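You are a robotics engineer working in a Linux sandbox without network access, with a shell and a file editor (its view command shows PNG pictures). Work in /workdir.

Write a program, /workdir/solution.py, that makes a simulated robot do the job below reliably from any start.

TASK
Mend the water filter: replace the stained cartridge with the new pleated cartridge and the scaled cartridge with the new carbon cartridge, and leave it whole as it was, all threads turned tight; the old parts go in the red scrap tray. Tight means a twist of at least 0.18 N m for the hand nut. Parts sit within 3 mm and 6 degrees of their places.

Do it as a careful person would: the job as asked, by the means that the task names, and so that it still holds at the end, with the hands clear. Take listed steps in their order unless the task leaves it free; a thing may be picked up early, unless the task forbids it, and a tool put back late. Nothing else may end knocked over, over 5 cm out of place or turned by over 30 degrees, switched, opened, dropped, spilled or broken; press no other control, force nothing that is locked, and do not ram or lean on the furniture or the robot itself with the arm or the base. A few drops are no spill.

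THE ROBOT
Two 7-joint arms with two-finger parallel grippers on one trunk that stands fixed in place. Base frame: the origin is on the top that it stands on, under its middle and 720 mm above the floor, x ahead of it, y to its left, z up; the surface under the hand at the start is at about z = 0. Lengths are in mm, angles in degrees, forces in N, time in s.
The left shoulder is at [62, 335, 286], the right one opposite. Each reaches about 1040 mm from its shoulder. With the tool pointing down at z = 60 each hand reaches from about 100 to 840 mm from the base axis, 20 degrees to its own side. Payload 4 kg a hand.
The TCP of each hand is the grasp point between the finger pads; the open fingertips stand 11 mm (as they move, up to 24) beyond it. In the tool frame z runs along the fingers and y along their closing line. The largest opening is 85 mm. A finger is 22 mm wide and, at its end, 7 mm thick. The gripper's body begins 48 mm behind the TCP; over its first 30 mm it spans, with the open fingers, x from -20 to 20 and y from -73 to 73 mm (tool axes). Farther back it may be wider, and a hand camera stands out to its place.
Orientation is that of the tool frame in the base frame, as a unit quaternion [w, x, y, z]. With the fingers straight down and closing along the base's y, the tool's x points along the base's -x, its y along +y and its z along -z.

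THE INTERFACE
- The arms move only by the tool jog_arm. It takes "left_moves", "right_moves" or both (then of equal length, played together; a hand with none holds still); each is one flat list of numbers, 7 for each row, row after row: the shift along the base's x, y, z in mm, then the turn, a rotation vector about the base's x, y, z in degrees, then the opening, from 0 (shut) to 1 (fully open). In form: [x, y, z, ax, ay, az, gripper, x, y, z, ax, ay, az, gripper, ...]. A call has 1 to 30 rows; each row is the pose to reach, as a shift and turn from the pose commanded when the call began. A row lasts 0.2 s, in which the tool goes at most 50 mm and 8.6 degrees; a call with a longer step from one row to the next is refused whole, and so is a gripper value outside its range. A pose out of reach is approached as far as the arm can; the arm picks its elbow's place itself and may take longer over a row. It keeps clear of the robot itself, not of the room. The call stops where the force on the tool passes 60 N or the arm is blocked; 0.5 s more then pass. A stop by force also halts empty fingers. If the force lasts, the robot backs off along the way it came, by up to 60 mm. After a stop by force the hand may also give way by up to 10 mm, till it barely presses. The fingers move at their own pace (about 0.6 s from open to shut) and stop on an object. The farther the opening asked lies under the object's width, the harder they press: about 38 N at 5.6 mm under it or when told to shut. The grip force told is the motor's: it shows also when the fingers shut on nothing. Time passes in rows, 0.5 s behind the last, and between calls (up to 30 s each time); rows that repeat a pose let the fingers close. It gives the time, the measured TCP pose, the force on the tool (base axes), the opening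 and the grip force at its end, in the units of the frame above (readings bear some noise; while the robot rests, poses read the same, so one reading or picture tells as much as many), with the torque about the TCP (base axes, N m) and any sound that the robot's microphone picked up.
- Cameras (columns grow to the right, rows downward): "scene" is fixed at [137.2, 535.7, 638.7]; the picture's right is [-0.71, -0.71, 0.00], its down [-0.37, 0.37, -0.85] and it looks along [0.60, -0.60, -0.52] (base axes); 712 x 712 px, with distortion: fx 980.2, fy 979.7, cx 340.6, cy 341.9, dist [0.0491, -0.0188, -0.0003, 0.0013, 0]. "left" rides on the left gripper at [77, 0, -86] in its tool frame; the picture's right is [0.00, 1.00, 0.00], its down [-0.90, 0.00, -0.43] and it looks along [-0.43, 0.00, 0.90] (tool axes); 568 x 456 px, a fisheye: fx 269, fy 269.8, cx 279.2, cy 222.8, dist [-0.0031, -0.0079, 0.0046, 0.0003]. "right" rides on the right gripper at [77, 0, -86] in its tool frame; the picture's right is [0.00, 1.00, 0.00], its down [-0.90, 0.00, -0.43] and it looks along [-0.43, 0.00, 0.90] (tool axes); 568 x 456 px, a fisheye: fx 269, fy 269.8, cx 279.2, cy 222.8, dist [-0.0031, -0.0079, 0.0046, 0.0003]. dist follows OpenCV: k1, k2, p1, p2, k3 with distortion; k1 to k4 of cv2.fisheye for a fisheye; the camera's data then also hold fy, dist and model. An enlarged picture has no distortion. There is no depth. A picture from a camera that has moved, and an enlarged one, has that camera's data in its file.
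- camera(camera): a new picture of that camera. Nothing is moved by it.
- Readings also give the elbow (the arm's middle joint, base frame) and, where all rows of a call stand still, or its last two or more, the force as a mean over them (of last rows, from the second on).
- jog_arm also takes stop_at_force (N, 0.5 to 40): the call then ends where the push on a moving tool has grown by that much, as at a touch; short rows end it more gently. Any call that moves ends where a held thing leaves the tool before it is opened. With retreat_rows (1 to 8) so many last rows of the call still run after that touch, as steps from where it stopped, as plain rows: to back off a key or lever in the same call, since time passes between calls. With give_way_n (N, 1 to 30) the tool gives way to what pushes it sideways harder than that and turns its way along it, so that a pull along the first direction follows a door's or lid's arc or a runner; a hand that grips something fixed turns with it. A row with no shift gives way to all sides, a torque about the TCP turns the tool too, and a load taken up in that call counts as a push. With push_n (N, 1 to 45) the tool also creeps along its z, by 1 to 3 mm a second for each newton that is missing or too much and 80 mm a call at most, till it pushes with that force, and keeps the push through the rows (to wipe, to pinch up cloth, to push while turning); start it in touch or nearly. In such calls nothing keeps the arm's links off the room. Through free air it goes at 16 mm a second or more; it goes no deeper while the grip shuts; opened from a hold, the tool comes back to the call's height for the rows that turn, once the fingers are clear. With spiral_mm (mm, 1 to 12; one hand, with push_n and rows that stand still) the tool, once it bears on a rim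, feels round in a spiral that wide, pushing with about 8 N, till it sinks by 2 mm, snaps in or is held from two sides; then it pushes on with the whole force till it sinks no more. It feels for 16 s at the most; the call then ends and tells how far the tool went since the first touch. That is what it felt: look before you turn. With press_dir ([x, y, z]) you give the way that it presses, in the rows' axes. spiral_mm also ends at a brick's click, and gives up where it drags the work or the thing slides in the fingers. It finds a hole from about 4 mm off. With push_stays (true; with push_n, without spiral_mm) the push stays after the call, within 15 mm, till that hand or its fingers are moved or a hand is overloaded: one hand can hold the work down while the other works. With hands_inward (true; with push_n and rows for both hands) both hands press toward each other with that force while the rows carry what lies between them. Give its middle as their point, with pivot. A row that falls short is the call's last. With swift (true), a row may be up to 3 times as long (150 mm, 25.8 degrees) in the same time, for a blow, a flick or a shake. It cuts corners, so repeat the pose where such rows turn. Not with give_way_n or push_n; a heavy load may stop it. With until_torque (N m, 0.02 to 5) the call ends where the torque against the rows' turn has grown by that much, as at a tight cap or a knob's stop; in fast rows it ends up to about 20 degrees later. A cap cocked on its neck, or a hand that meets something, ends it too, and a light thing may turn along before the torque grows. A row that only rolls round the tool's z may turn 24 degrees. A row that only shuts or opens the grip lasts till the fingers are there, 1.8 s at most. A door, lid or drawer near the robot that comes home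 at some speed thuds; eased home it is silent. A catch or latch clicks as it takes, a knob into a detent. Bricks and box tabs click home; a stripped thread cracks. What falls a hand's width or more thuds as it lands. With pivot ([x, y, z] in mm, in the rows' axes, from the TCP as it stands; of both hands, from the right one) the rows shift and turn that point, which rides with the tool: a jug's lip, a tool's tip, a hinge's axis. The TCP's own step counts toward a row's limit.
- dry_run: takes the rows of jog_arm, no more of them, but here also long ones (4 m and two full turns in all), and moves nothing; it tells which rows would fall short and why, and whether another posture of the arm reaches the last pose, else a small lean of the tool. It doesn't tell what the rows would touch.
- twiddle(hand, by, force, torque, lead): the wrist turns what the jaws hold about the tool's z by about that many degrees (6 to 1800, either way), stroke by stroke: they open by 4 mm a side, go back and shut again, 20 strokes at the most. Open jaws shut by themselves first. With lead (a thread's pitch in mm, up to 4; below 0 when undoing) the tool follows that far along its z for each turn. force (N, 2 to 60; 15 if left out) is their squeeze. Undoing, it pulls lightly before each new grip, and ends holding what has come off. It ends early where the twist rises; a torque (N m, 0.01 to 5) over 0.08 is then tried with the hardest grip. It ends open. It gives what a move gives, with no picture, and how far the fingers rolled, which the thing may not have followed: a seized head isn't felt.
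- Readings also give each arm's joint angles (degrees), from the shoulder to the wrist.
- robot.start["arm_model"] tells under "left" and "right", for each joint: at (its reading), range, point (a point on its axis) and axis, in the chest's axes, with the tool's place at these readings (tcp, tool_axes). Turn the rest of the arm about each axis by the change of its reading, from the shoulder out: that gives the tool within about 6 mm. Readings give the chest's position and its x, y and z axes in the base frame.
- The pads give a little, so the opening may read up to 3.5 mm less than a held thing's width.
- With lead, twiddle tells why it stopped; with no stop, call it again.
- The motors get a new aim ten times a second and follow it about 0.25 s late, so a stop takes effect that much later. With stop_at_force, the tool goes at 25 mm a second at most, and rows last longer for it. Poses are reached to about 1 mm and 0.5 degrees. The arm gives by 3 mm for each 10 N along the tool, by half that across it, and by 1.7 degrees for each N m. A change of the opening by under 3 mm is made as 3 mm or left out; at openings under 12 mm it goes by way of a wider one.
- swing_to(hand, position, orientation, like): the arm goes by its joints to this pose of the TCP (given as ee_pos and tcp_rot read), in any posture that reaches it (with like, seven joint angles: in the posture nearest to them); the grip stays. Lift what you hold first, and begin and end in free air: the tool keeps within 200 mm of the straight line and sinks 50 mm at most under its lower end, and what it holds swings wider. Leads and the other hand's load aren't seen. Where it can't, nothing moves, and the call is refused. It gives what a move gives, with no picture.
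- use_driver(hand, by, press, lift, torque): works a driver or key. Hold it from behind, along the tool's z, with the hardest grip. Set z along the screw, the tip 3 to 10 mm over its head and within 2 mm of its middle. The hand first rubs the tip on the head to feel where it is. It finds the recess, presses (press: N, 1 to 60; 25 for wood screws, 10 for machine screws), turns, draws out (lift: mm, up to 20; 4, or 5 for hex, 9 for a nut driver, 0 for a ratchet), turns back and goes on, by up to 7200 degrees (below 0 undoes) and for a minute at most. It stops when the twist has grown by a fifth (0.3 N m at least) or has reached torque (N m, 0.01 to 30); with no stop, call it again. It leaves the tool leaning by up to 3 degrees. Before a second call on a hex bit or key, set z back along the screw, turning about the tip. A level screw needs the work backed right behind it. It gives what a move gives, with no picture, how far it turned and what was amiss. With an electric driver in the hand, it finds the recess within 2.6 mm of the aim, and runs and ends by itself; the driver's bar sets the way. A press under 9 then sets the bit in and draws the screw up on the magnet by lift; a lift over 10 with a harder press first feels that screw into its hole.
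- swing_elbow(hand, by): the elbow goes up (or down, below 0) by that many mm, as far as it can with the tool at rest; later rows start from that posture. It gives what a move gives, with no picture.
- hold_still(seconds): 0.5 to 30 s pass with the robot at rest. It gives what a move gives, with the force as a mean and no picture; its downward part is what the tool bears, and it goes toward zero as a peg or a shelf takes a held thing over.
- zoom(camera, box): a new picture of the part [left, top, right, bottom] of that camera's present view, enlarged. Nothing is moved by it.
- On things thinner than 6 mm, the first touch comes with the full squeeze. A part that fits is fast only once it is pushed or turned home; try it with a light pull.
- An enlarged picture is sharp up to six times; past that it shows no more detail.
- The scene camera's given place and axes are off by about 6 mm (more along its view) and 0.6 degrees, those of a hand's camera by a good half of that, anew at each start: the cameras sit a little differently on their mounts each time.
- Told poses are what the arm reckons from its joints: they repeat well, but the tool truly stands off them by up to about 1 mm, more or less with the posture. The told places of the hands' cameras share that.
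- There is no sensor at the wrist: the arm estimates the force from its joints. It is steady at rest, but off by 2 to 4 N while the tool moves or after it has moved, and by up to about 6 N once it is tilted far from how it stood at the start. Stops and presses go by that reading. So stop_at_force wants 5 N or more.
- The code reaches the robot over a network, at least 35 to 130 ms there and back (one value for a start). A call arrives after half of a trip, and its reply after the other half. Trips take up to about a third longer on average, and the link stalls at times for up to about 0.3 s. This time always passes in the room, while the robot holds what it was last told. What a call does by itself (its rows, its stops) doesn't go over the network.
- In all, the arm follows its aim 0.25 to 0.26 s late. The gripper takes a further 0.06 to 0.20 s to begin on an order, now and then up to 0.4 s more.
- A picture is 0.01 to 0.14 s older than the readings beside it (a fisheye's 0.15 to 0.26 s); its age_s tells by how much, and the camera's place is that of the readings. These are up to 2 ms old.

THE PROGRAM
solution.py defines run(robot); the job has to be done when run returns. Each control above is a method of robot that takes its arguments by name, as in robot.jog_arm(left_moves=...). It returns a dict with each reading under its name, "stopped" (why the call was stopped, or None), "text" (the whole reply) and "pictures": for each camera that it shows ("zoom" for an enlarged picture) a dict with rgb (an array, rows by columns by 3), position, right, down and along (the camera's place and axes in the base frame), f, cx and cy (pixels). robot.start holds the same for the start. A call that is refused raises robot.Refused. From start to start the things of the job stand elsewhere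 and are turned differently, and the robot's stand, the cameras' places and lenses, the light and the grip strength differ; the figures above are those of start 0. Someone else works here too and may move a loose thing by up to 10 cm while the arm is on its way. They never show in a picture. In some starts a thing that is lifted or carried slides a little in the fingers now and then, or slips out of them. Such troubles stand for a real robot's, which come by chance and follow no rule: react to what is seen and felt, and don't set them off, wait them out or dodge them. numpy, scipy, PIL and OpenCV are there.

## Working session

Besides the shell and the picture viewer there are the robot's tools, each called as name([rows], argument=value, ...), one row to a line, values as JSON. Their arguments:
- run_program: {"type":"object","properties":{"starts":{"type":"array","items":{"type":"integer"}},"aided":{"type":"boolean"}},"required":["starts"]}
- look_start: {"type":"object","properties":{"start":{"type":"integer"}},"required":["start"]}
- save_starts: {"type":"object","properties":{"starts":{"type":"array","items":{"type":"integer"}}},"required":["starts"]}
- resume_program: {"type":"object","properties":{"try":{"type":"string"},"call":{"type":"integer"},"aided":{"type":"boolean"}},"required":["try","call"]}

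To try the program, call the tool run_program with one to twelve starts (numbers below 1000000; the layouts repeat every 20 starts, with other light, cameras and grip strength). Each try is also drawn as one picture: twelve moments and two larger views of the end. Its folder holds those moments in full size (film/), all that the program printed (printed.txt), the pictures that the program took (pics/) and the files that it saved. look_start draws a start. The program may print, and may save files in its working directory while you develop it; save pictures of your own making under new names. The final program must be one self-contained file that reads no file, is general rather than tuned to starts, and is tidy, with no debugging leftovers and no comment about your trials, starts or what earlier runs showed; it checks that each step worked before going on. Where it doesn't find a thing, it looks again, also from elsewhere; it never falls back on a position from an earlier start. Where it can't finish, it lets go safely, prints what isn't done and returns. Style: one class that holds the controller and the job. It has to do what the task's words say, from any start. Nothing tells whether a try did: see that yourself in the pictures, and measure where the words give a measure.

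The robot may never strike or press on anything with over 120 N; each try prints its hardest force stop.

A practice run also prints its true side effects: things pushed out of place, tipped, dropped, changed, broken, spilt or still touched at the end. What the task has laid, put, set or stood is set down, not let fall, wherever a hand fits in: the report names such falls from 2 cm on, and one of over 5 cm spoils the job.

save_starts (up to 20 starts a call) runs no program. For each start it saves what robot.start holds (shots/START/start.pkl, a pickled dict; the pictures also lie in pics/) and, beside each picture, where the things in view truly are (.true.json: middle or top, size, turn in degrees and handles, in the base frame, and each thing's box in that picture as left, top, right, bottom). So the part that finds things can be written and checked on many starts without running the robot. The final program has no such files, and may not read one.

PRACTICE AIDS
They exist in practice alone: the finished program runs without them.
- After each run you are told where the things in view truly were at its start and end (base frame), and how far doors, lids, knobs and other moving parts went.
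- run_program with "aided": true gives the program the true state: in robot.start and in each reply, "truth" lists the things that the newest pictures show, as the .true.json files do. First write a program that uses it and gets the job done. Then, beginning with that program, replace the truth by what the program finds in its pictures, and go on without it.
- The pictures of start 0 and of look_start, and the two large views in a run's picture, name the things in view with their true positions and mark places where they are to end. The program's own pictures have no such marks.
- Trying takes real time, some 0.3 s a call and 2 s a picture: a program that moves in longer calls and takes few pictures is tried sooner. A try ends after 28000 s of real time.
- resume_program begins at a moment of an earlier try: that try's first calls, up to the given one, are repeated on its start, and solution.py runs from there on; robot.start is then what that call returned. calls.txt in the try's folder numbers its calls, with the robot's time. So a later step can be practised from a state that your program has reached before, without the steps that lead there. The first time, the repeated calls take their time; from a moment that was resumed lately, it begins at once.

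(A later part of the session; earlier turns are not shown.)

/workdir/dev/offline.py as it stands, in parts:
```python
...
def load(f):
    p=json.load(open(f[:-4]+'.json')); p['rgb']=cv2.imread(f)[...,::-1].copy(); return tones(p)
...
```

```bash
cd /workdir && cat dev/wrap.py dev/build.sh dev/offline.py; ls runs | tail -30; ls dev tmp | head -100
```

```text
# ---- development wrapper
import pickle, time, traceback
np.set_printoptions(precision=2, suppress=True, linewidth=200)
class Dev(FilterJob):
    def __init__(s, robot):
        s.n = 0; s.log = []; s.T = {}; s.t0 = time.time(); s.out = open('log.txt', 'w'); s.rel = None; s.npic = 0; s.twists = []; s.task = None
        s.rng = np.random.default_rng(int(abs(robot.start['left_ee_pos'][0] * 1000 + robot.start['pictures']['left']['f'] * 10)))
        super().__init__(robot); s.note(robot.start)
    def say(s, *a):
        print(s.n, *a, file=s.out, flush=True)
    def note(s, r):
        for t in r.get('truth', []) or []:
            if 'centre' in t: s.T[t['name']] = dict(t, n=s.n)
    def tr(s, name):
        t = s.T.get(name)
        return '' if not t else 'T%s z%s tilt%s yaw%s%s' % (t['centre'][:2], t['foot_top_z'], t['tilt'], t['yaw'], '' if t['n'] == s.n else ' (old)')
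    def call(s, control, **a):
        s.n += 1; held = s.held; before = s.now.get('text')
        try: return super().call(control, **a)
        finally:
            r = l = s.now; s.note(r)
            if 'leant' in r['text'] or 'press of' in r['text']: print('LEANT', s.n, control)
            if 'heard' in r['text']: print('HEARD', s.n, r['text'].split('heard')[1][:20].split('\n')[0], held and held.name, s.pose()[0].round(), held and s.tr(held.name))
            if control not in ('zoom', 'camera'):
                p, h, t = s.stance()
                extra = ' | '.join(x[:160] for x in r['text'].split('\n') if not x.startswith(('right', 'chest', 'left_', 'left j', 'clock', 'stopped', 'truth')))
                s.say('  ', control, {k: v for k, v in a.items() if k not in ('left_moves', 'right_moves', 'hand', 'position', 'orientation', 'like')} or '', 't%.0f/%.0f' % (l['clock'], time.time() - s.t0), p.round(1), 'h%.0f t%.1f' % (h, t), 'F', l['left_ft_force'], 'Mz', l['left_moment'][2], 'op', l['left_opening'], 'J', np.round(l['left_joint angles']).astype(int), (r['stopped'] or '')[:100], extra[:300], s.tr(held.name) if held else '')
                T = held and s.T.get(held.name)
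                if T and T['n'] == s.n and s.held:
                    rel = np.r_[(T['centre'] - p) @ s.pose()[1], T['tilt']]
                    if s.rel is not None and (np.abs(rel - s.rel)[:3].max() > 2.2 or (abs(rel[3] - s.rel[3]) > 2.5 and held.axis is None)): print('SLIDE', s.n, held.name, p.round(), (rel - s.rel).round(1), (r['stopped'] or '')[:12])
                    s.rel = rel
                elif not s.held: s.rel = None
    def shoot(s, points=None):
        p = super().shoot(points); s.npic += 1; p['k'] = s.npic; return p
    def keep(s, kind, picture, **k):
        s.log.append(dict(kind=kind, n=s.n, k=picture['k'], lens=s.lens.copy(), board=s.board_colour, held=s.held and s.held.name, pose=s.pose(), T=dict(s.T), **k))
    def measure(s, picture, guess, reach, rings, colour=None, lobes=0):
        r = super().measure(picture, guess, reach, rings, colour, lobes)
        s.keep('measure', picture, guess=np.array(guess), reach=reach, rings=rings, colour=colour, lobes=lobes, result=r and vars(r))
        s.say('MEASURE', np.round(rings[0], 1), 'guess', np.round(guess, 1), r and 'xy %s r %.2f sup %.2f sc %.2f' % (r.xy, r.radius, r.support, r.score))
        return r
    def search(s, picture, centre, half, radius, *a):
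        r = super().search(picture, centre, half, radius, *a); s.say('SEARCH', picture['k'], radius, r.xy, 'sc %.2f' % r.score); return r
    def state(s):
        return {k: getattr(s, k) for k in ('lens', 'board_colour', 'outline', 'rod', 'tray', 'parts')}
    def overlook(s, xy):
        p = super().overlook(xy)
        if p: s.keep('overlook', p, centre=np.array(xy), state=pickle.loads(pickle.dumps(s.state())))
        return p
    def sight_part(s, part, *a):
        r = super().sight_part(part, *a); s.say('PART', part.name, part.place, 'hand', s.pose()[0].round(1), s.tr(part.name)); return r
    def locate(s, part):
        super().locate(part); s.say('LOCATED', part.name, part.place, part.xy, part.base, part.axis, s.tr(part.name))
    def sight_rod(s, *a, **k):
        r = super().sight_rod(*a, **k); s.say('ROD', s.rod, s.tr('water filter foot')); return r
    def take_stock(s):
        super().take_stock()
        s.say('STOCK board', s.board_colour, s.outline.round().ravel(), 'rod', s.rod, 'tray', s.tray, [(p.xy, s.tr(p.name)) for p in s.parts.values() if p.place == 'board'])
    def calibrate(s):
        super().calibrate(); s.say('LENS', s.lens, s.rod)
    def wrench(s, nut, angle):
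        r = super().wrench(nut, angle); s.twists.append(round(r, 2)); s.say('TWIST', r, s.tr('hand nut'), s.tr('water filter foot')); return r
    def thread_on(s, part, hold):
        super().thread_on(part, hold); s.say('SEATED', part.name, '%.1f' % (s.pose()[0][2] - part.grip), s.tr(part.name))
    def persist(s, step, *a):
        s.task = (a[0].name, a[1]) if a else step.__name__
        s.say('=====', s.task); super().persist(step, *a)
        if STOP == s.task: raise RuntimeError('stop')
    def recover(s):
        s.say('RECOVER', ''.join(traceback.format_exc().split('\n')[-2:])); super().recover()
def run(robot):
    job = globals().get('Test', Dev)(robot)
    try: job.run()
    except Exception as e:
        print('EXC', job.n, repr(e)); job.say(traceback.format_exc())
        try: job.shoot(); job.call('camera', camera='scene'); job.say(job.T)
        except Exception: pass
    pickle.dump(job.log, open('log.pkl', 'wb')); print('calls', job.n, 'clock', job.now['clock'], 'real', int(time.time() - job.t0), 'twists', job.twists)
#!/bin/bash
cd /workdir; { cat dev/main.py dev/wrap.py $2; echo "STOP = ${1:-None}"; } > solution.py; python3 -c "import ast;ast.parse(open('solution.py').read())"
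import sys,json,glob,pickle,time,cv2; sys.path.insert(0,'/workdir/dev')
import numpy as np, main
from main import *
np.set_printoptions(precision=2,suppress=True,linewidth=200)
def truth(s):
    T={}
    for f in glob.glob(f'/workdir/shots/{s%20}/pics/*.true.json'):
        for t in json.load(open(f))['things']:
            if 'centre' in t: T[t['name']]=t
    return T
def job(s):
    d=pickle.load(open(f'/workdir/shots/{s%20}/start.pkl','rb'))
    return FilterJob(Record(start=d))
def tones(p):
    p=dict(p); r,g,b=np.moveaxis(np.log(p['rgb'].astype(np.float32)+6),2,0); p['tones']=np.dstack([r-g,b-g,(r+g+b)/3]); return p
def load(f):
    p=json.load(open(f[:-4]+'.json')); p['rgb']=cv2.imread(f)[...,::-1].copy(); return tones(p)
def mock(s):
    j=job(s); T=truth(s); j.rod=np.array(T['hand nut']['centre'][:2]); A=j.rod[0]>400
    j.tray=Record(xy=j.rod+([190,0] if A else [0,190]),angle=0 if A else 90)
    for n,p in j.parts.items():
        if p.place=='lost': p.xy=np.array(T[n]['centre'][:2]); p.place='board'; p.base=8.0
    ax=3.0*np.arange(-173,174); x,y=np.meshgrid(520+ax,ax); c=j.rod+([0,-50] if A else [50,0]); h=(350,180) if A else (180,350)
    j.room=Record(x=x,y=y,free=np.maximum(0,np.minimum(h[0]-abs(x-c[0]),h[1]-abs(y-c[1]))))
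    j.outline=c+np.array([[1,1],[1,-1],[-1,-1],[-1,1]])*h
    return j
015_start8
015_start9
016_start0
016_start1
016_start10
016_start12
016_start17
016_start2
016_start3
016_start4
016_start5
016_start6
016_start8
016_start9
017_start4
018_start4
019_start5
020_start23
021_start21
021_start23
021_start25
021_start27
021_start29
021_start30
021_start32
021_start35
021_start36
021_start37
021_start38
021_start6
dev:
base.py
base2.py
build.sh
exp1.py
exp2.py
exp3.py
exp4.py
kin.py
main.py
main_v1.py
mont.py
offline.py
wrap.py

tmp:
a.png
col.py
m0.png
m1.png
m10.png
m2.png
m3.png
t.py
t_ik.py
t_plan.py
t_vis.py
```

```bash
cd /workdir && cat runs/021_start27/printed.txt | head -60; grep -n "===== ('hand nut', 'rod')" runs/021_start27/log.txt; awk "/===== \('hand nut', 'rod'\)/{f=1} f" runs/021_start27/log.txt | cut -c1-260 | head -110
```

```text
SLIDE 279 sealing collar [641.  15. 158.] [ 0.4  0.3 -0.4  5. ] stopped in r
SLIDE 282 sealing collar [639.  16. 155.] [-0.3  0.3 -0.2 -7. ] 
Trying again: the hand nut has slipped out of the fingers.
Trying again: the hand nut does not go home on the rod.
Trying again: the hand nut does not go home on the rod.
Trying again: the hand nut has slipped out of the fingers.
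Trying again: the hand nut does not go home on the rod.
Trying again: the hand nut does not go home on the rod.
Trying again: the hand nut does not go home on the rod.
Trying again: the hand nut does not go home on the rod.
EXC 473 RuntimeError(LookupError('the hand nut does not go home on the rod'))
calls 475 clock 1285.7 real 2088 twists [-0.03]
363:286 ===== ('hand nut', 'rod')
286 ===== ('hand nut', 'rod')
287    jog_arm  t744/980 [578.1  48.5 270.2] h-29 t0.1 F [-0.9, 0.2, -0.8] Mz -0.07 op 56.4 J [25 41 -7 52  5 87 -2]   
288    jog_arm  t745/981 [578.1  48.5 270.1] h-29 t0.1 F [-0.8, 0.3, -1.0] Mz -0.07 op 51.6 J [25 41 -7 52  5 87 -2]   
289    swing_to  t747/982 [378.7 -74.9 270.2] h-35 t-0.1 F [-0.3, -0.8, -1.9] Mz -0.09 op 51.6 J [ 51  30  -1  72   0  78 -17]   
290    jog_arm {'stop_at_force': 8.0} t756/987 [380.  -74.5  67.1] h-35 t-0.3 F [-0.9, -2.6, 0.0] Mz 0.02 op 51.6 J [ 50  42  -2  90   1  48 -18]   
291 MEASURE [17.  26.8] guess [ 437.  -114.5] xy [ 437.39 -114.24] r 17.33 sup 1.00 sc 0.79
291 PART hand nut board hand [380.  -74.5  67.1] T[437.0, -116.0] z[8.0, 28.0] tilt0 yaw162.0
292    jog_arm  t757/988 [ 437.9 -113.6   57.6] h-35 t0.3 F [-2.8, 0.5, 0.0] Mz -0.03 op 51.6 J [ 49  50  -1  75   1  55 -16]   
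293    jog_arm  t758/989 [ 437.3 -114.8   57.6] h-35 t0.3 F [-2.8, 1.6, -0.6] Mz -0.03 op 51.6 J [ 49  50  -1  74   1  55 -16]   
294    jog_arm  t759/989 [ 437.4 -113.7   57.8] h-35 t-0.0 F [-1.2, -1.0, -0.6] Mz 0.0 op 51.6 J [ 48  50  -2  74   1  55 -16]   
295    jog_arm  t760/990 [ 437.4 -114.6   57.2] h-35 t-0.0 F [-0.7, -1.0, -1.5] Mz -0.02 op 51.6 J [ 49  50  -1  74   1  55 -16]   
296    jog_arm {'stop_at_force': 8.0} t762/991 [ 437.1 -114.    27.2] h-35 t-0.0 F [0.3, -0.9, -0.3] Mz -0.03 op 51.6 J [ 49  53  -1  75   2  52 -16]   
297    jog_arm  t763/991 [ 437.1 -114.    27.5] h-35 t-0.0 F [0.3, -0.9, -0.3] Mz -0.03 op 51.6 J [ 49  53  -1  75   2  52 -16]   
298    jog_arm  t765/993 [ 438.1 -113.7   27.7] h-35 t0.1 F [-1.6, -0.1, 2.3] Mz -0.05 op 34.8 J [ 49  53  -1  75   1  52 -16]   
299    jog_arm  t767/995 [ 437.6 -114.2  148. ] h-35 t-0.0 F [-0.2, -1.1, -2.1] Mz 0.0 op 0.0 J [ 48  44  -2  69   1  67 -16] stopped in row 6 (left hand): the held thing left the tool; the commanded pose is now the measured o  T[405.0, -153.0] z[8.0, 28.0] ti
299 RECOVER NoneType: None
300    jog_arm  t768/995 [ 437.7 -114.2  148. ] h-35 t-0.0 F [0.0, -1.2, -1.6] Mz 0.0 op 54.9 J [ 48  44  -2  69   1  67 -16]   
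301    jog_arm  t770/997 [ 437.6 -113.7  269.8] h-35 t-0.0 F [-1.2, -0.5, -2.0] Mz 0.0 op 54.9 J [ 48  40  -2  54   1  86 -16]   
302    swing_to  t772/998 [552.5  63.7 299.6] h-29 t10.0 F [-0.8, -2.6, 0.1] Mz 0.03 op 54.9 J [28 27  0 71  0 71  0]   
303 SEARCH 35 55.2 [640.1   14.82] sc 0.74
304    swing_to  t774/999 [372.8 -38.3 300.4] h-49 t10.3 F [-0.1, -0.5, -1.4] Mz -0.04 op 54.9 J [49 17 -1 87  1 66  0]   
305 SEARCH 36 17.7 [ 404.58 -152.23] sc 0.72
305 MEASURE [17.  26.8] guess [ 404.6 -152.2] xy [ 404.56 -151.01] r 17.45 sup 0.93 sc 0.68
305 LOCATED hand nut board [ 404.56 -151.01] 8.0 None T[405.0, -153.0] z[8.0, 28.0] tilt180 yaw118.0
306    jog_arm  t775/1001 [372.3 -38.3 300.1] h-49 t10.2 F [-0.8, -0.1, -1.2] Mz -0.01 op 51.9 J [49 17 -1 87  0 66  0]   
307    swing_to  t778/1002 [ 340.7 -122.5  269.5] h-24 t-0.1 F [-0.8, -0.3, 0.1] Mz 0.03 op 51.9 J [ 58  32   1  68   0  80 -33]   
308    jog_arm {'stop_at_force': 8.0} t786/1007 [ 340.7 -121.6   68.2] h-24 t0.0 F [-0.5, 0.5, 1.4] Mz 0.0 op 51.9 J [ 58  44   0  86   0  50 -34]   
309 MEASURE [17.  26.8] guess [ 404.6 -151. ] xy [ 405.33 -151.91] r 16.57 sup 1.00 sc 0.74
309 PART hand nut board hand [ 340.7 -121.6   68.2] T[405.0, -153.0] z[8.0, 28.0] tilt180 yaw118.0
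310    jog_arm  t788/1009 [ 405.5 -151.7   56.9] h-24 t-0.1 F [-1.4, -0.2, -0.7] Mz -0.05 op 51.9 J [ 54  52   0  72   0  57 -30]   
311    jog_arm {'stop_at_force': 8.0} t790/1010 [ 405.4 -152.2   26.6] h-24 t0.0 F [0.0, -0.7, 0.6] Mz -0.02 op 51.9 J [ 54  54   0  72   0  53 -30]   
312    jog_arm  t791/1011 [ 405.5 -152.    27.7] h-24 t0.0 F [0.2, -0.2, -0.5] Mz -0.02 op 51.9 J [ 54  54   0  73   0  53 -30]   
313    jog_arm  t792/1011 [ 405.5 -152.    27.8] h-24 t0.0 F [0.2, -1.3, -0.9] Mz -0.03 op 35.7 J [ 54  54   0  73   0  53 -30]   
314    jog_arm  t794/1014 [ 405.2 -152.1  211.6] h-24 t0.2 F [-1.7, -0.3, -1.3] Mz -0.01 op 35.7 J [ 54  43   0  59   0  78 -30]   T[404.0, -152.0] z[191.0, 212.0] tilt179 yaw119.0
315    jog_arm  t797/1016 [570.2  32.4 210.3] h-14 t-0.2 F [-2.3, -0.4, -1.1] Mz -0.08 op 35.7 J [ 31  42   3  60  -2  78 -15]   T[570.0, 32.0] z[190.0, 210.0] tilt180 yaw129.0
316 MEASURE [55.2 27. ] guess [640.1  14.8] xy [639.86  15.81] r 55.08 sup 0.98 sc 0.95
316 MEASURE [  4.  170.8] guess [639.9  15.8] xy [640.15  15.95] r 4.02 sup 0.90 sc 0.73
316 ROD [640.15  15.95] T[640.0, 15.0] z[8.0, 172.0] tilt0 yaw-179.0
317    jog_arm  t799/1018 [640.6  15.6 211.5] h-14 t0.2 F [-2.0, -0.1, -1.7] Mz -0.07 op 35.7 J [ 29  55   3  34  -2  90 -14]   T[640.0, 15.0] z[192.0, 212.0] tilt179 yaw129.0
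318    jog_arm  t800/1019 [640.2  15.7 211.4] h-14 t0.1 F [-2.0, 0.0, -1.9] Mz -0.06 op 35.7 J [ 29  55   3  35  -2  90 -14]   T[640.0, 15.0] z[191.0, 211.0] tilt179 yaw129.0
319    jog_arm {'stop_at_force': 8.0} t804/1024 [640.1  15.7 169.8] h-14 t-0.2 F [-0.5, -0.5, -1.1] Mz 0.07 op 35.7 J [ 29  56   3  40  -2  84 -14]   T[640.0, 15.0] z[150.0, 170.0] tilt180 yaw129.0
320    jog_arm {'push_n': 10, 'spiral_mm': 4, 'press_dir': [0, 0, -1]} t821/1076 [639.5  15.1 169.4] h-13 t0.7 F [5.0, -2.7, 6.6] Mz 0.15 op 35.7 J [ 29  55   3  43  -2  82 -14]  the left tool went since the first touch: [-0.7, -0.4, -0.3] T[639.0, 15.0] z[150
321    jog_arm {'push_n': 10, 'spiral_mm': 4, 'press_dir': [0, 0, -1]} t838/1138 [639.8  14.  169.1] h-13 t0.4 F [2.0, 1.6, 5.5] Mz 0.0 op 35.7 J [ 29  55   3  42  -2  83 -14]  the left tool went since the first touch: [0.3, -1.3, -0.2] T[639.0, 13.0] z[150.0,
321 RECOVER NoneType: None
322    jog_arm  t840/1143 [636.4  11.3 204.1] h-14 t-0.2 F [-1.9, -2.2, -2.1] Mz 0.01 op 35.7 J [ 30  55   2  36  -2  89 -14]   T[636.0, 11.0] z[185.0, 205.0] tilt180 yaw127.0
323    jog_arm  t842/1145 [496.7 -54.1 211.1] h-26 t-0.0 F [-1.2, 0.2, -1.3] Mz 0.03 op 35.7 J [ 41  41  -1  63   1  76 -15]   T[496.0, -54.0] z[192.0, 212.0] tilt180 yaw114.0
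324    jog_arm {'stop_at_force': 8.0} t850/1153 [495.5 -53.9  37.2] h-26 t-0.0 F [-0.9, -1.6, -0.3] Mz 0.03 op 35.7 J [ 41  52  -1  76   1  53 -16]   T[495.0, -55.0] z[18.0, 38.0] tilt180 yaw114.0
325    jog_arm {'stop_at_force': 8.0} t852/1156 [495.9 -54.4  27.2] h-26 t0.0 F [-0.7, -1.8, 1.1] Mz 0.05 op 35.7 J [ 41  53  -1  76   1  51 -16] stopped in row 9 (left hand): the force on the tool changed by as much as was asked; the commanded p  T[495.0, -55
326    jog_arm  t853/1157 [496.2 -54.5  30.3] h-26 t0.1 F [-1.7, -1.4, -1.3] Mz 0.01 op 35.7 J [ 41  52  -1  76   1  52 -16]   T[496.0, -55.0] z[11.0, 30.0] tilt180 yaw114.0
327    jog_arm {'stop_at_force': 8.0} t855/1158 [495.8 -53.9  27.3] h-26 t0.1 F [-1.0, -1.0, -1.8] Mz 0.01 op 35.7 J [ 41  53  -1  76   1  51 -16] stopped in row 6 (left hand): the force on the tool changed by as much as was asked; the commanded p  T[495.0, -5
328    jog_arm  t856/1159 [495.8 -54.   27.2] h-26 t0.0 F [-1.0, -1.2, -1.6] Mz 0.0 op 51.3 J [ 41  53  -1  76   1  51 -16]   
329    jog_arm  t858/1160 [496.3 -54.4  67.6] h-26 t0.1 F [-1.5, -0.3, -2.0] Mz -0.04 op 51.3 J [ 41  49  -1  74   1  56 -16]   
330    jog_arm  t860/1161 [496.1 -54.3 270.3] h-26 t0.3 F [0.2, -1.7, -1.5] Mz 0.14 op 51.3 J [ 41  39  -1  55   1  86 -16]   
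331    swing_to  t862/1163 [420.5  12.7 300. ] h-41 t10.0 F [-0.5, -0.1, -1.2] Mz -0.03 op 51.3 J [39 17 -4 87  1 66 -1]   
332 SEARCH 39 17.7 [494.81 -53.92] sc 0.72
332 MEASURE [17.  26.8] guess [494.8 -53.9] xy [495.03 -53.39] r 17.47 sup 0.82 sc 0.66
332 LOCATED hand nut board [495.03 -53.39] 8.0 None T[495.0, -54.0] z[8.0, 28.0] tilt180 yaw114.0
333    swing_to  t864/1164 [552.7  63.9 299.9] h-28 t9.8 F [-1.4, -1.7, -1.8] Mz 0.01 op 51.3 J [29 28  2 71 -1 72  1]   
334 SEARCH 40 55.2 [639.15  13.95] sc 0.74
335    jog_arm  t865/1166 [552.2  63.6 300. ] h-28 t9.8 F [-1.5, -1.6, -1.7] Mz 0.01 op 51.3 J [29 28  1 71 -1 72  1]   
336    swing_to  t867/1167 [431.8 -22.5 270. ] h-26 t0.3 F [-1.7, 0.4, -1.8] Mz 0.01 op 51.3 J [ 43  29   0  73   0  78 -17]   
337    jog_arm {'stop_at_force': 8.0} t876/1173 [432.6 -21.7  67.2] h-26 t0.3 F [-0.3, -0.6, -0.2] Mz -0.13 op 51.3 J [ 43  42  -1  91   1  47 -18]   
338 MEASURE [17.  26.8] guess [495.  -53.4] xy [495.96 -53.34] r 16.57 sup 1.00 sc 0.72
338 PART hand nut board hand [432.6 -21.7  67.2] T[495.0, -54.0] z[8.0, 28.0] tilt180 yaw114.0
339    jog_arm  t877/1174 [496.4 -54.   57.4] h-26 t-0.4 F [-0.8, -0.4, -1.6] Mz -0.15 op 51.3 J [ 41  50  -1  74   0  56 -15]   
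340    jog_arm  t878/1175 [496.3 -53.5  58.5] h-26 t-0.0 F [-1.2, -2.0, -1.9] Mz -0.1 op 51.3 J [ 41  50   0  75   1  55 -15]   
341    jog_arm  t879/1176 [495.9 -53.1  57.7] h-26 t-0.1 F [-1.6, -1.5, -1.8] Mz -0.07 op 51.3 J [ 41  50   0  75   1  55 -15]   
342    jog_arm {'stop_at_force': 8.0} t881/1177 [496.  -53.6  26.9] h-26 t-0.1 F [-0.2, -2.0, 0.6] Mz 0.06 op 51.3 J [ 41  53   0  76   1  52 -15]   
343    jog_arm  t882/1178 [495.9 -53.5  26.8] h-26 t-0.1 F [-0.4, -2.1, 0.6] Mz 0.06 op 51.3 J [ 41  53   0  76   1  52 -15]   
344    jog_arm  t884/1179 [495.9 -53.6  27. ] h-27 t-0.0 F [0.1, -1.3, -0.4] Mz 0.06 op 35.7 J [ 41  53  -1  76   1  52 -15]   
345    jog_arm  t886/1182 [495.8 -52.9 211.4] h-27 t-0.1 F [0.1, -0.4, -1.8] Mz -0.13 op 35.7 J [ 41  41  -1  63   1  76 -15]   T[496.0, -53.0] z[193.0, 212.0] tilt180 yaw113.0
346    jog_arm  t888/1184 [576.1  48.7 210.6] h-28 t-0.0 F [-1.5, -1.0, -0.4] Mz 0.04 op 35.7 J [28 42 -1 61  1 77  0]   T[576.0, 48.0] z[192.0, 212.0] tilt180 yaw112.0
347 MEASURE [55.2 27. ] guess [639.1  14. ] xy [639.62  14.8 ] r 55.01 sup 0.98 sc 0.94
347 MEASURE [  4.  170.8] guess [639.6  14.8] xy [639.84  14.95] r 4.02 sup 0.93 sc 0.75
347 ROD [639.84  14.95] T[640.0, 14.0] z[8.0, 172.0] tilt0 yaw-179.0
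348    jog_arm  t890/1186 [639.7  14.3 210.7] h-28 t0.2 F [-1.1, -0.9, -1.3] Mz -0.02 op 35.7 J [28 55 -1 35  1 90  0]   T[640.0, 14.0] z[192.0, 212.0] tilt180 yaw112.0
349    jog_arm  t891/1187 [639.4  14.3 210.8] h-28 t0.2 F [-0.9, -0.8, -1.2] Mz -0.03 op 35.7 J [28 55 -1 35  1 90  0]   T[640.0, 14.0] z[192.0, 212.0] tilt180 yaw112.0
350    jog_arm  t892/1189 [640.2  14.8 211.3] h-28 t-0.2 F [-0.8, -0.8, -0.1] Mz -0.01 op 35.7 J [28 56 -1 34  0 91  0]   T[640.0, 14.0] z[193.0, 212.0] tilt180 yaw112.0
351    jog_arm {'stop_at_force': 8.0} t896/1193 [639.4  14.9 169.8] h-28 t0.1 F [-0.8, -0.6, -0.4] Mz 0.0 op 35.7 J [28 56 -1 41  1 83  0]   T[640.0, 15.0] z[151.0, 171.0] tilt180 yaw112.0
352    jog_arm {'push_n': 10, 'spiral_mm': 4, 'press_dir': [0, 0, -1]} t913/1266 [640.3  13.8 167.1] h-28 t-0.3 F [-2.9, 5.8, 6.4] Mz -0.08 op 34.8 J [28 56 -1 40  1 84  0]  the left tool went since the first touch: [0.5, -1.3, -1.5] T[640.0, 13.0] z[150.0, 17
353    jog_arm {'push_n': 10, 'spiral_mm': 4, 'press_dir': [0, 0, -1]} t930/1340 [637.9  12.7 166.9] h-28 t0.5 F [7.0, -3.1, 6.2] Mz -0.06 op 34.8 J [28 55 -1 43  1 82 -1]  the left tool went since the first touch: [-2.4, -0.8, -0.1] T[638.0, 12.0] z[150.0, 17
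353 RECOVER NoneType: None
354    jog_arm  t932/1346 [632.5  12.4 203.7] h-28 t-0.4 F [-0.4, 0.1, -2.2] Mz -0.07 op 34.8 J [29 55 -1 37  1 89 -1]   T[632.0, 12.0] z[187.0, 207.0] tilt180 yaw108.0
355    jog_arm  t934/1350 [495.8 -53.6 211.4] h-26 t-0.2 F [0.0, -0.7, -1.0] Mz -0.05 op 34.8 J [ 40  41  -1  63   1  76 -16]   T[496.0, -54.0] z[195.0, 214.0] tilt180 yaw110.0
356    jog_arm {'stop_at_force': 8.0} t942/1360 [496.4 -54.8  38.8] h-26 t0.2 F [-0.9, -2.1, 1.2] Mz 0.0 op 18.0 J [ 40  52  -2  76   1  52 -16] stopped in row 19 (left hand): the force on the tool changed by as much as was asked; the commanded   T[495.0, -55.
356 RECOVER NoneType: None
357    jog_arm  t943/1361 [496.  -54.5  37.1] h-26 t0.1 F [-0.9, -0.4, -1.2] Mz 0.0 op 55.5 J [ 40  52  -1  75   1  53 -16]   
358    jog_arm  t945/1363 [496.5 -54.3 270.9] h-26 t0.1 F [-0.7, -0.8, -1.2] Mz -0.09 op 55.5 J [ 40  40  -2  54   1  86 -16]   
359    swing_to  t947/1365 [552.4  63.  299.8] h-29 t9.9 F [-0.4, -1.6, -1.6] Mz 0.02 op 55.5 J [27 28 -2 71  1 72  0]   
360 SEARCH 43 55.2 [638.84  12.95] sc 0.73
361    swing_to  t949/1367 [421.4  10.8 300. ] h-42 t10.1 F [1.6, 0.2, -2.1] Mz 0.0 op 55.5 J [40 17 -1 87  0 66  0]   
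362 SEARCH 44 17.7 [494.4  -52.78] sc 0.74
362 MEASURE [17.  26.8] guess [494.4 -52.8] xy [494.59 -52.94] r 17.57 sup 0.82 sc 0.69
362 LOCATED hand nut board [494.59 -52.94] 8.0 None T[495.0, -54.0] z[8.0, 28.0] tilt180 yaw111.0
363    jog_arm  t950/1368 [421.8  11.  300. ] h-42 t10.1 F [1.4, 0.3, -2.1] Mz 0.01 op 51.6 J [40 17 -1 87  0 66  0]   
364    swing_to  t952/1370 [431.9 -21.5 269.7] h-26 t0.1 F [-0.8, -1.4, 0.5] Mz 0.0 op 51.6 J [ 44  29   2  73  -1  78 -16]   
365    jog_arm {'stop_at_force': 8.0} t961/1375 [431.7 -22.   67.8] h-26 t-0.0 F [-1.3, -1.7, 0.5] Mz -0.07 op 51.6 J [ 44  42   1  91  -1  47 -16]   
366 MEASURE [17.  26.8] guess [494.6 -52.9] xy [495.5  -52.99] r 16.60 sup 1.00 sc 0.74
366 PART hand nut board hand [431.7 -22.   67.8] T[495.0, -54.0] z[8.0, 28.0] tilt180 yaw111.0
367    jog_arm  t962/1377 [495.7 -52.5  57.5] h-26 t0.0 F [-3.1, -0.1, 0.6] Mz -0.01 op 51.6 J [ 42  50   1  75  -1  55 -14]   
368    jog_arm  t963/1378 [495.9 -53.6  57.6] h-26 t0.0 F [-2.3, -0.1, 0.3] Mz -0.05 op 51.6 J [ 42  50   1  75  -1  55 -14]   
369    jog_arm  t964/1379 [495.8 -52.9  57.5] h-26 t0.1 F [-1.8, -0.9, 0.7] Mz -0.03 op 51.6 J [ 42  50   1  75  -1  55 -14]   
370    jog_arm {'stop_at_force': 8.0} t966/1380 [495.1 -52.4  27. ] h-26 t-0.0 F [-0.2, -2.7, 0.8] Mz -0.02 op 51.6 J [ 42  53   1  76  -1  51 -14]   
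371    jog_arm  t967/1381 [495.3 -53.6  26.9] h-26 t0.0 F [-0.9, -0.8, -0.7] Mz -0.03 op 51.6 J [ 42  53   1  76  -1  51 -14]   
372    jog_arm  t968/1381 [495.4 -53.5  27. ] h-26 t0.1 F [-1.0, -0.9, -0.6] Mz -0.03 op 51.6 J [ 42  53   1  76  -1  51 -14]   
373    jog_arm  t969/1382 [495.4 -53.5  27. ] h-26 t0.1 F [-0.8, -0.9, -0.8] Mz -0.03 op 51.6 J [ 42  53   1  76  -1  51 -14]   
374    jog_arm  t970/1383 [496.4 -52.2  27.3] h-26 t-0.3 F [-1.1, -1.1, -0.8] Mz -0.07 op 51.6 J [ 41  53   0  76  -1  52 -14]   
375    jog_arm  t972/1385 [496.1 -52.6  27.4] h-26 t-0.3 F [-0.4, 0.3, -0.5] Mz -0.05 op 35.1 J [ 41  53   0  76  -1  52 -14]   
376    jog_arm  t974/1390 [495.6 -52.9 210.8] h-26 t0.1 F [-0.3, -0.8, -1.2] Mz -0.14 op 35.1 J [ 41  41   0  63   0  76 -14]   T[495.0, -53.0] z[191.0, 211.0] tilt179 yaw111.0
377    jog_arm  t976/1392 [575.5  48.  211.3] h-29 t-0.0 F [-0.9, -1.8, -1.4] Mz 0.02 op 35.1 J [29 42  0 61  0 77  0]   T[575.0, 48.0] z[192.0, 212.0] tilt179 yaw109.0
```

```bash
cd /workdir && cat dev/mont.py; ls runs/021_start27/pics | grep png | sed -n 30,45p; ls runs/021_start25/pics | grep png | tail -25; grep -n "SEARCH\|LOCATED\|RECOVER\|=====\|refused" runs/021_start25/log.txt | cut -c1-200 | tail -50; cat runs/021_start25/printed.txt
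```

```text
import sys,cv2,numpy as np
out=sys.argv[1]; cols=int(sys.argv[2]); S=int(sys.argv[3]); fs=sys.argv[4:]
ims=[]
for f in fs:
    im=cv2.imread(f); k=S/max(im.shape[:2]); im=cv2.resize(im,None,fx=k,fy=k,interpolation=cv2.INTER_AREA if k<1 else cv2.INTER_CUBIC)
    c=np.zeros((S,S,3),np.uint8); c[:im.shape[0],:im.shape[1]]=im[:S,:S]; cv2.putText(c,f.split('/')[-1][:-4],(3,14),0,0.45,(0,255,255),1); ims.append(c)
while len(ims)%cols: ims.append(np.zeros((S,S,3),np.uint8))
cv2.imwrite(out,np.vstack([np.hstack(ims[i:i+cols]) for i in range(0,len(ims),cols)]))
277_zoom.png
282_zoom.png
291_zoom.png
303_zoom.png
308_zoom.png
318_zoom.png
329_zoom.png
334_zoom.png
346_zoom.png
348_zoom.png
353_zoom.png
360_zoom.png
377_zoom.png
379_zoom.png
384_zoom.png
393_zoom.png
304_zoom.png
306_zoom.png
310_zoom.png
315_zoom.png
326_zoom.png
328_zoom.png
333_zoom.png
342_zoom.png
344_zoom.png
349_zoom.png
352_zoom.png
354_zoom.png
358_zoom.png
361_zoom.png
363_zoom.png
366_zoom.png
368_zoom.png
370_zoom.png
373_zoom.png
375_zoom.png
377_zoom.png
379_zoom.png
381_zoom.png
383_left.png
384_scene.png
172:135 ===== tell_apart
174:137 ===== ('scaled cartridge', 'tray')
198:159 SEARCH 17 21.0 [283.2 263.9] sc 0.96
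200:159 LOCATED scaled cartridge tray [283.47 264.03] 12.0 None T[284.0, 264.0] z[12.0, 59.0] tilt0 yaw-99.0
201:159 ===== ('stained cartridge', 'tray')
223:179 SEARCH 19 21.0 [285.66 202.96] sc 0.93
225:179 LOCATED stained cartridge tray [285.62 202.47] 12.0 None T[285.0, 202.0] z[12.0, 59.0] tilt0 yaw-82.0
226:179 ===== ('new pleated cartridge', 'rod')
262:207 ===== ('new carbon cartridge', 'rod')
269:212 RECOVER NoneType: None
272:215 SEARCH 25 55.2 [285.24  40.47] sc 0.83
274:217 SEARCH 26 21.0 [ 257. -205.] sc 0.98
276:217 LOCATED new carbon cartridge board [ 257.01 -205.01] 8.0 None T[256.0, -203.0] z[8.0, 55.0] tilt0 yaw-117.0
307:240 ===== ('filter bowl', 'rod')
319:250 RECOVER NoneType: None
323:254 SEARCH 32 55.2 [284.08  41.41] sc 0.84
325:256 SEARCH 33 28.0 [335.57 260.59] sc 0.46
328:258 SEARCH 34 28.0 [513.57 179.59] sc 0.23
331:260 SEARCH 35 28.0 [509.65 368.67] sc 0.36
334:262 SEARCH 36 28.0 [467.57 385.59] sc 0.35
337:264 SEARCH 37 28.0 [269.49 293.67] sc 0.52
339:264 LOCATED filter bowl board [271.8  294.58] 8.0 None T[516.0, 274.0] z[-1.0, 74.0] tilt100 yaw-141.0
342:266 RECOVER NoneType: None
344:268 SEARCH 38 55.2 [284.08  40.41] sc 0.84
358:280 RECOVER NoneType: None
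361:283 SEARCH 40 55.2 [285.08  42.41] sc 0.83
363:285 SEARCH 41 28.0 [296.8  226.58] sc 0.54
365:285 LOCATED filter bowl tray [294.14 226.93] 12.0 None T[516.0, 274.0] z[-1.0, 74.0] tilt100 yaw-141.0
377:295 RECOVER NoneType: None
380:298 SEARCH 43 55.2 [284.08  40.41] sc 0.84
382:300 SEARCH 44 28.0 [301.14 253.93] sc 0.54
384:300 LOCATED filter bowl tray [297.09 251.33] 12.0 None T[516.0, 274.0] z[-1.0, 74.0] tilt100 yaw-141.0
390:304 RECOVER NoneType: None
393:307 SEARCH 46 55.2 [284.08  40.41] sc 0.84
395:309 SEARCH 47 28.0 [302.09 260.33] sc 0.54
397:309 LOCATED filter bowl tray [301.25 257.33] 12.0 None T[516.0, 274.0] z[-1.0, 74.0] tilt100 yaw-141.0
403:313 RECOVER NoneType: None
406:316 SEARCH 49 55.2 [284.08  41.41] sc 0.83
408:318 SEARCH 50 28.0 [303.25 263.33] sc 0.50
411:320 SEARCH 51 28.0 [493.25 327.33] sc 0.33
414:322 SEARCH 52 28.0 [474.33 372.41] sc 0.35
417:324 SEARCH 53 28.0 [301.25 306.33] sc 0.51
420:325 RECOVER NoneType: None
422:327 SEARCH 54 55.2 [284.08  40.41] sc 0.85
424:329 SEARCH 55 28.0 [301.25 256.33] sc 0.50
427:331 SEARCH 56 28.0 [493.25 327.33] sc 0.33
430:333 SEARCH 57 28.0 [473.33 371.41] sc 0.36
433:335 SEARCH 58 28.0 [301.25 306.33] sc 0.51
447:    s.say('=====', s.task); super().persist(step, *a)
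451:RuntimeError: swing_to was refused: it found no way there; nothing moved
Trying again: the new carbon cartridge is not where it was.
Trying again: the filter bowl has slipped out of the fingers.
Trying again: swing_to was refused: it found no way there; nothing moved.
Trying again: the fingers did not close on the filter bowl.
Trying again: the fingers did not close on the filter bowl.
Trying again: the filter bowl is not where it was.
Trying again: the filter bowl is not where it was.
Trying again: swing_to was refused: it found no way there; nothing moved.
Trying again: swing_to was refused: it found no way there; nothing moved.
EXC 336 RuntimeError(LookupError('swing_to was refused: it found no way there; nothing moved'))
calls 338 clock 866.8 real 996 twists [-0.04]
```

```bash
cd /workdir && cat > dev/pics.py <<'E'
import sys,glob
# usage: pics.py RUN k1 k2 ... -> file names of the k-th pictures taken by the program
fs=sorted(f for f in glob.glob(f'/workdir/runs/{sys.argv[1]}/pics/*.png') if not f.split('/')[-1].startswith('000'))
print(' '.join(fs[int(k)-1] for k in sys.argv[2:]))
E
python3 dev/pics.py 021_start25 33 34 35; python3 dev/pics.py 021_start27 34 36 37; python3 dev/mont.py tmp/a.png 3 520 $(python3 dev/pics.py 021_start25 33 34 35) $(python3 dev/pics.py 021_start27 33 36 37)
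```

```text
/workdir/runs/021_start25/pics/298_zoom.png /workdir/runs/021_start25/pics/300_zoom.png /workdir/runs/021_start25/pics/302_zoom.png
/workdir/runs/021_start27/pics/334_zoom.png /workdir/runs/021_start27/pics/348_zoom.png /workdir/runs/021_start27/pics/353_zoom.png
```

View /workdir/tmp/a.png

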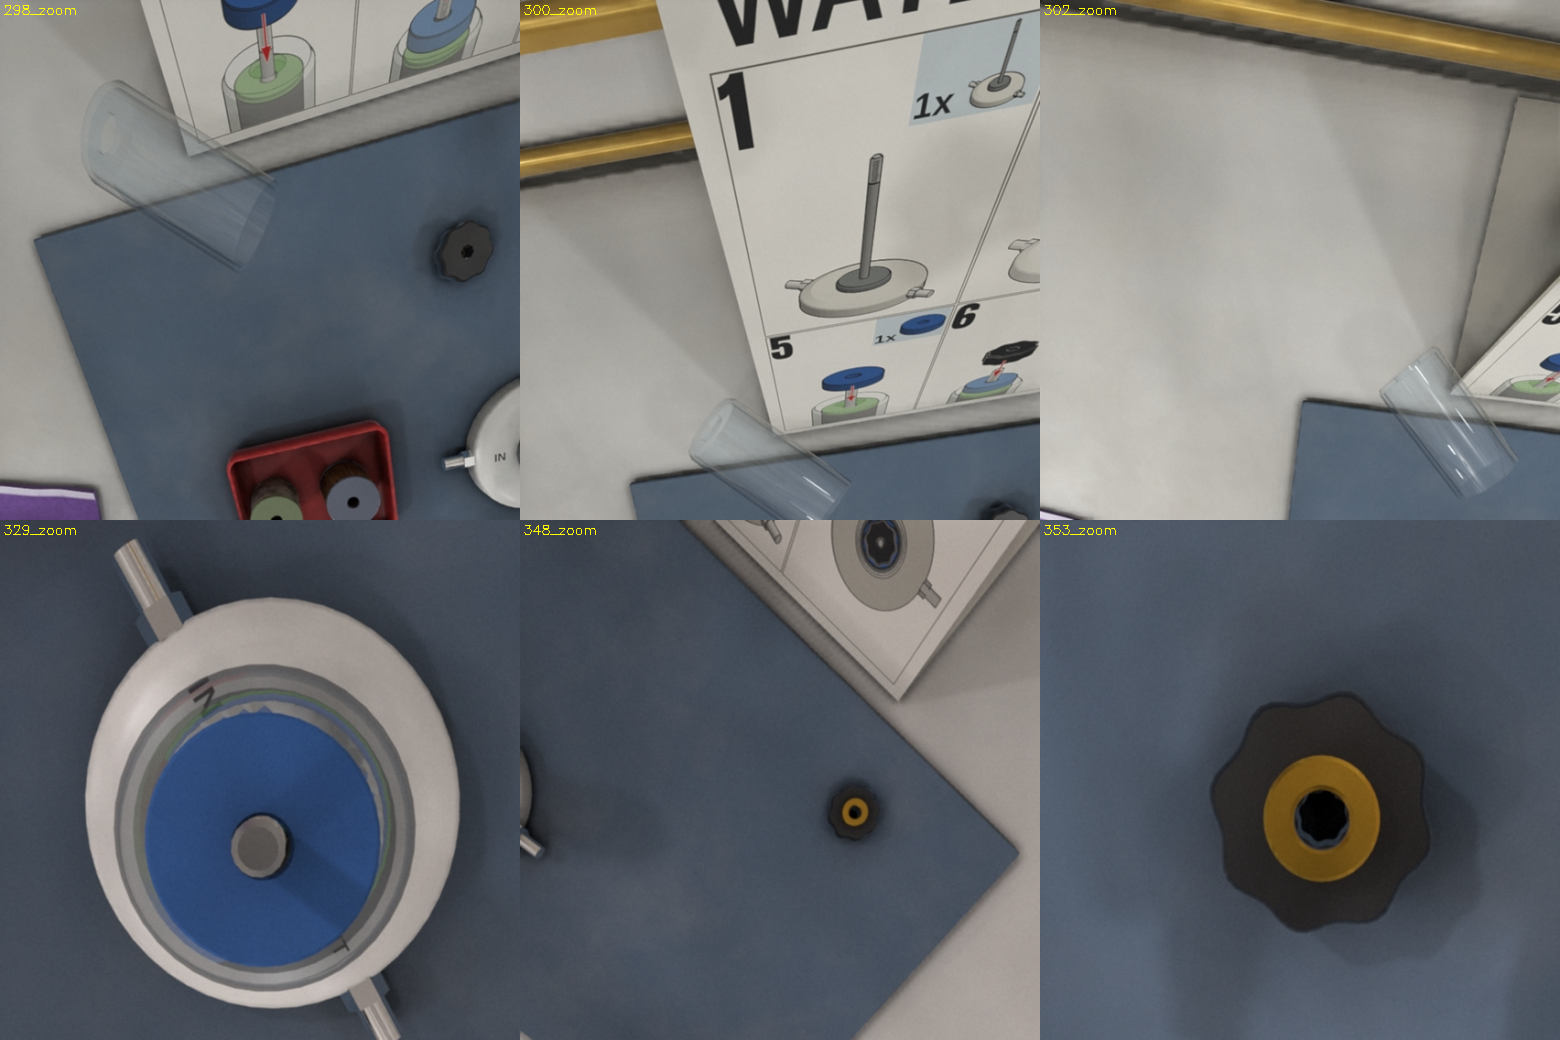

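```bash
cd /workdir && ls runs/021_start21/pics | grep png | tail -4; python3 dev/mont.py tmp/a.png 3 520 runs/021_start25/pics/384_scene.png $(ls runs/021_start21/pics/*scene.png | tail -1) $(python3 dev/pics.py 021_start21 1 2 3) $(python3 dev/pics.py 021_start25 3); python3 - <<'E'
import json,glob
for s in (1,5):
    for f in glob.glob(f'/workdir/shots/{s}/pics/*scene*.true.json'):
        for t in json.load(open(f))['things']: print(s,{k:v for k,v in t.items() if k!='box'})
E
```

```text
354_zoom.png
356_zoom.png
357_left.png
358_scene.png
1 {'name': 'new pleated cartridge', 'centre': [502.0, -4.0, 32.0], 'size': [42.0, 42.0, 47.0], 'yaw': -5.0, 'tilt': 0, 'foot_top_z': [8.0, 55.0]}
1 {'name': 'new carbon cartridge', 'centre': [402.0, -26.0, 32.0], 'size': [42.0, 42.0, 47.0], 'yaw': -124.0, 'tilt': 0, 'foot_top_z': [8.0, 55.0]}
1 {'name': 'filter bowl', 'centre': [640.0, 15.0, 85.0], 'size': [56.0, 55.0, 109.0], 'yaw': -180.0, 'tilt': 0, 'foot_top_z': [30.0, 139.0]}
1 {'name': 'sealing collar', 'centre': [640.0, 15.0, 142.0], 'size': [40.0, 40.0, 15.0], 'yaw': 180.0, 'tilt': 0, 'foot_top_z': [135.0, 150.0]}
1 {'name': 'hand nut', 'centre': [640.0, 15.0, 160.0], 'size': [36.0, 36.0, 20.0], 'yaw': -180.0, 'tilt': 0, 'foot_top_z': [150.0, 169.0]}
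1 {'name': 'stained cartridge', 'centre': [640.0, 15.0, 62.0], 'size': [42.0, 42.0, 47.0], 'yaw': -180.0, 'tilt': 0, 'foot_top_z': [38.0, 85.0]}
1 {'name': 'scaled cartridge', 'centre': [640.0, 15.0, 109.0], 'size': [42.0, 42.0, 47.0], 'yaw': 180.0, 'tilt': 0, 'foot_top_z': [85.0, 132.0]}
1 {'name': 'red scrap tray', 'top': [830.0, 15.0, 12.0], 'size': [122.0, 92.0], 'yaw': -180.0}
5 {'name': 'new pleated cartridge', 'centre': [293.0, -90.0, 32.0], 'size': [42.0, 42.0, 47.0], 'yaw': -37.0, 'tilt': 0, 'foot_top_z': [8.0, 55.0]}
5 {'name': 'new carbon cartridge', 'centre': [276.0, -264.0, 32.0], 'size': [42.0, 42.0, 47.0], 'yaw': -117.0, 'tilt': 0, 'foot_top_z': [8.0, 55.0]}
5 {'name': 'filter bowl', 'centre': [285.0, 40.0, 85.0], 'size': [56.0, 55.0, 109.0], 'yaw': -90.0, 'tilt': 0, 'foot_top_z': [30.0, 139.0]}
5 {'name': 'sealing collar', 'centre': [285.0, 40.0, 142.0], 'size': [40.0, 40.0, 15.0], 'yaw': -90.0, 'tilt': 0, 'foot_top_z': [135.0, 150.0]}
5 {'name': 'hand nut', 'centre': [285.0, 40.0, 160.0], 'size': [36.0, 36.0, 20.0], 'yaw': -90.0, 'tilt': 0, 'foot_top_z': [150.0, 169.0]}
5 {'name': 'stained cartridge', 'centre': [285.0, 40.0, 62.0], 'size': [42.0, 42.0, 47.0], 'yaw': -90.0, 'tilt': 0, 'foot_top_z': [38.0, 85.0]}
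5 {'name': 'scaled cartridge', 'centre': [285.0, 40.0, 109.0], 'size': [42.0, 42.0, 47.0], 'yaw': -90.0, 'tilt': 0, 'foot_top_z': [85.0, 132.0]}
5 {'name': 'red scrap tray', 'top': [285.0, 230.0, 12.0], 'size': [122.0, 92.0], 'yaw': -90.0}
5 {'name': 'red scrap tray', 'centre': [285.0, 230.0, 23.0], 'size': [130.0, 100.0, 30.0], 'yaw': -90.0, 'tilt': 0, 'foot_top_z': [8.0, 38.0]}
5 {'name': 'water filter foot', 'centre': [285.0, 40.0, 90.0], 'size': [156.0, 112.0, 164.0], 'yaw': -90.0, 'tilt': 0, 'foot_top_z': [8.0, 172.0]}
5 {'name': 'blue work board', 'centre': [335.0, 40.0, 4.0], 'size': [700.0, 360.0, 8.0], 'yaw': -90.0, 'tilt': 0, 'foot_top_z': [0.0, 8.0]}
5 {'name': 'water filter leaflet', 'centre': [635.0, 60.0, 133.0], 'size': [420.0, 193.0, 265.0], 'yaw': -89.0, 'tilt': 0, 'foot_top_z': [0.0, 265.0]}
```

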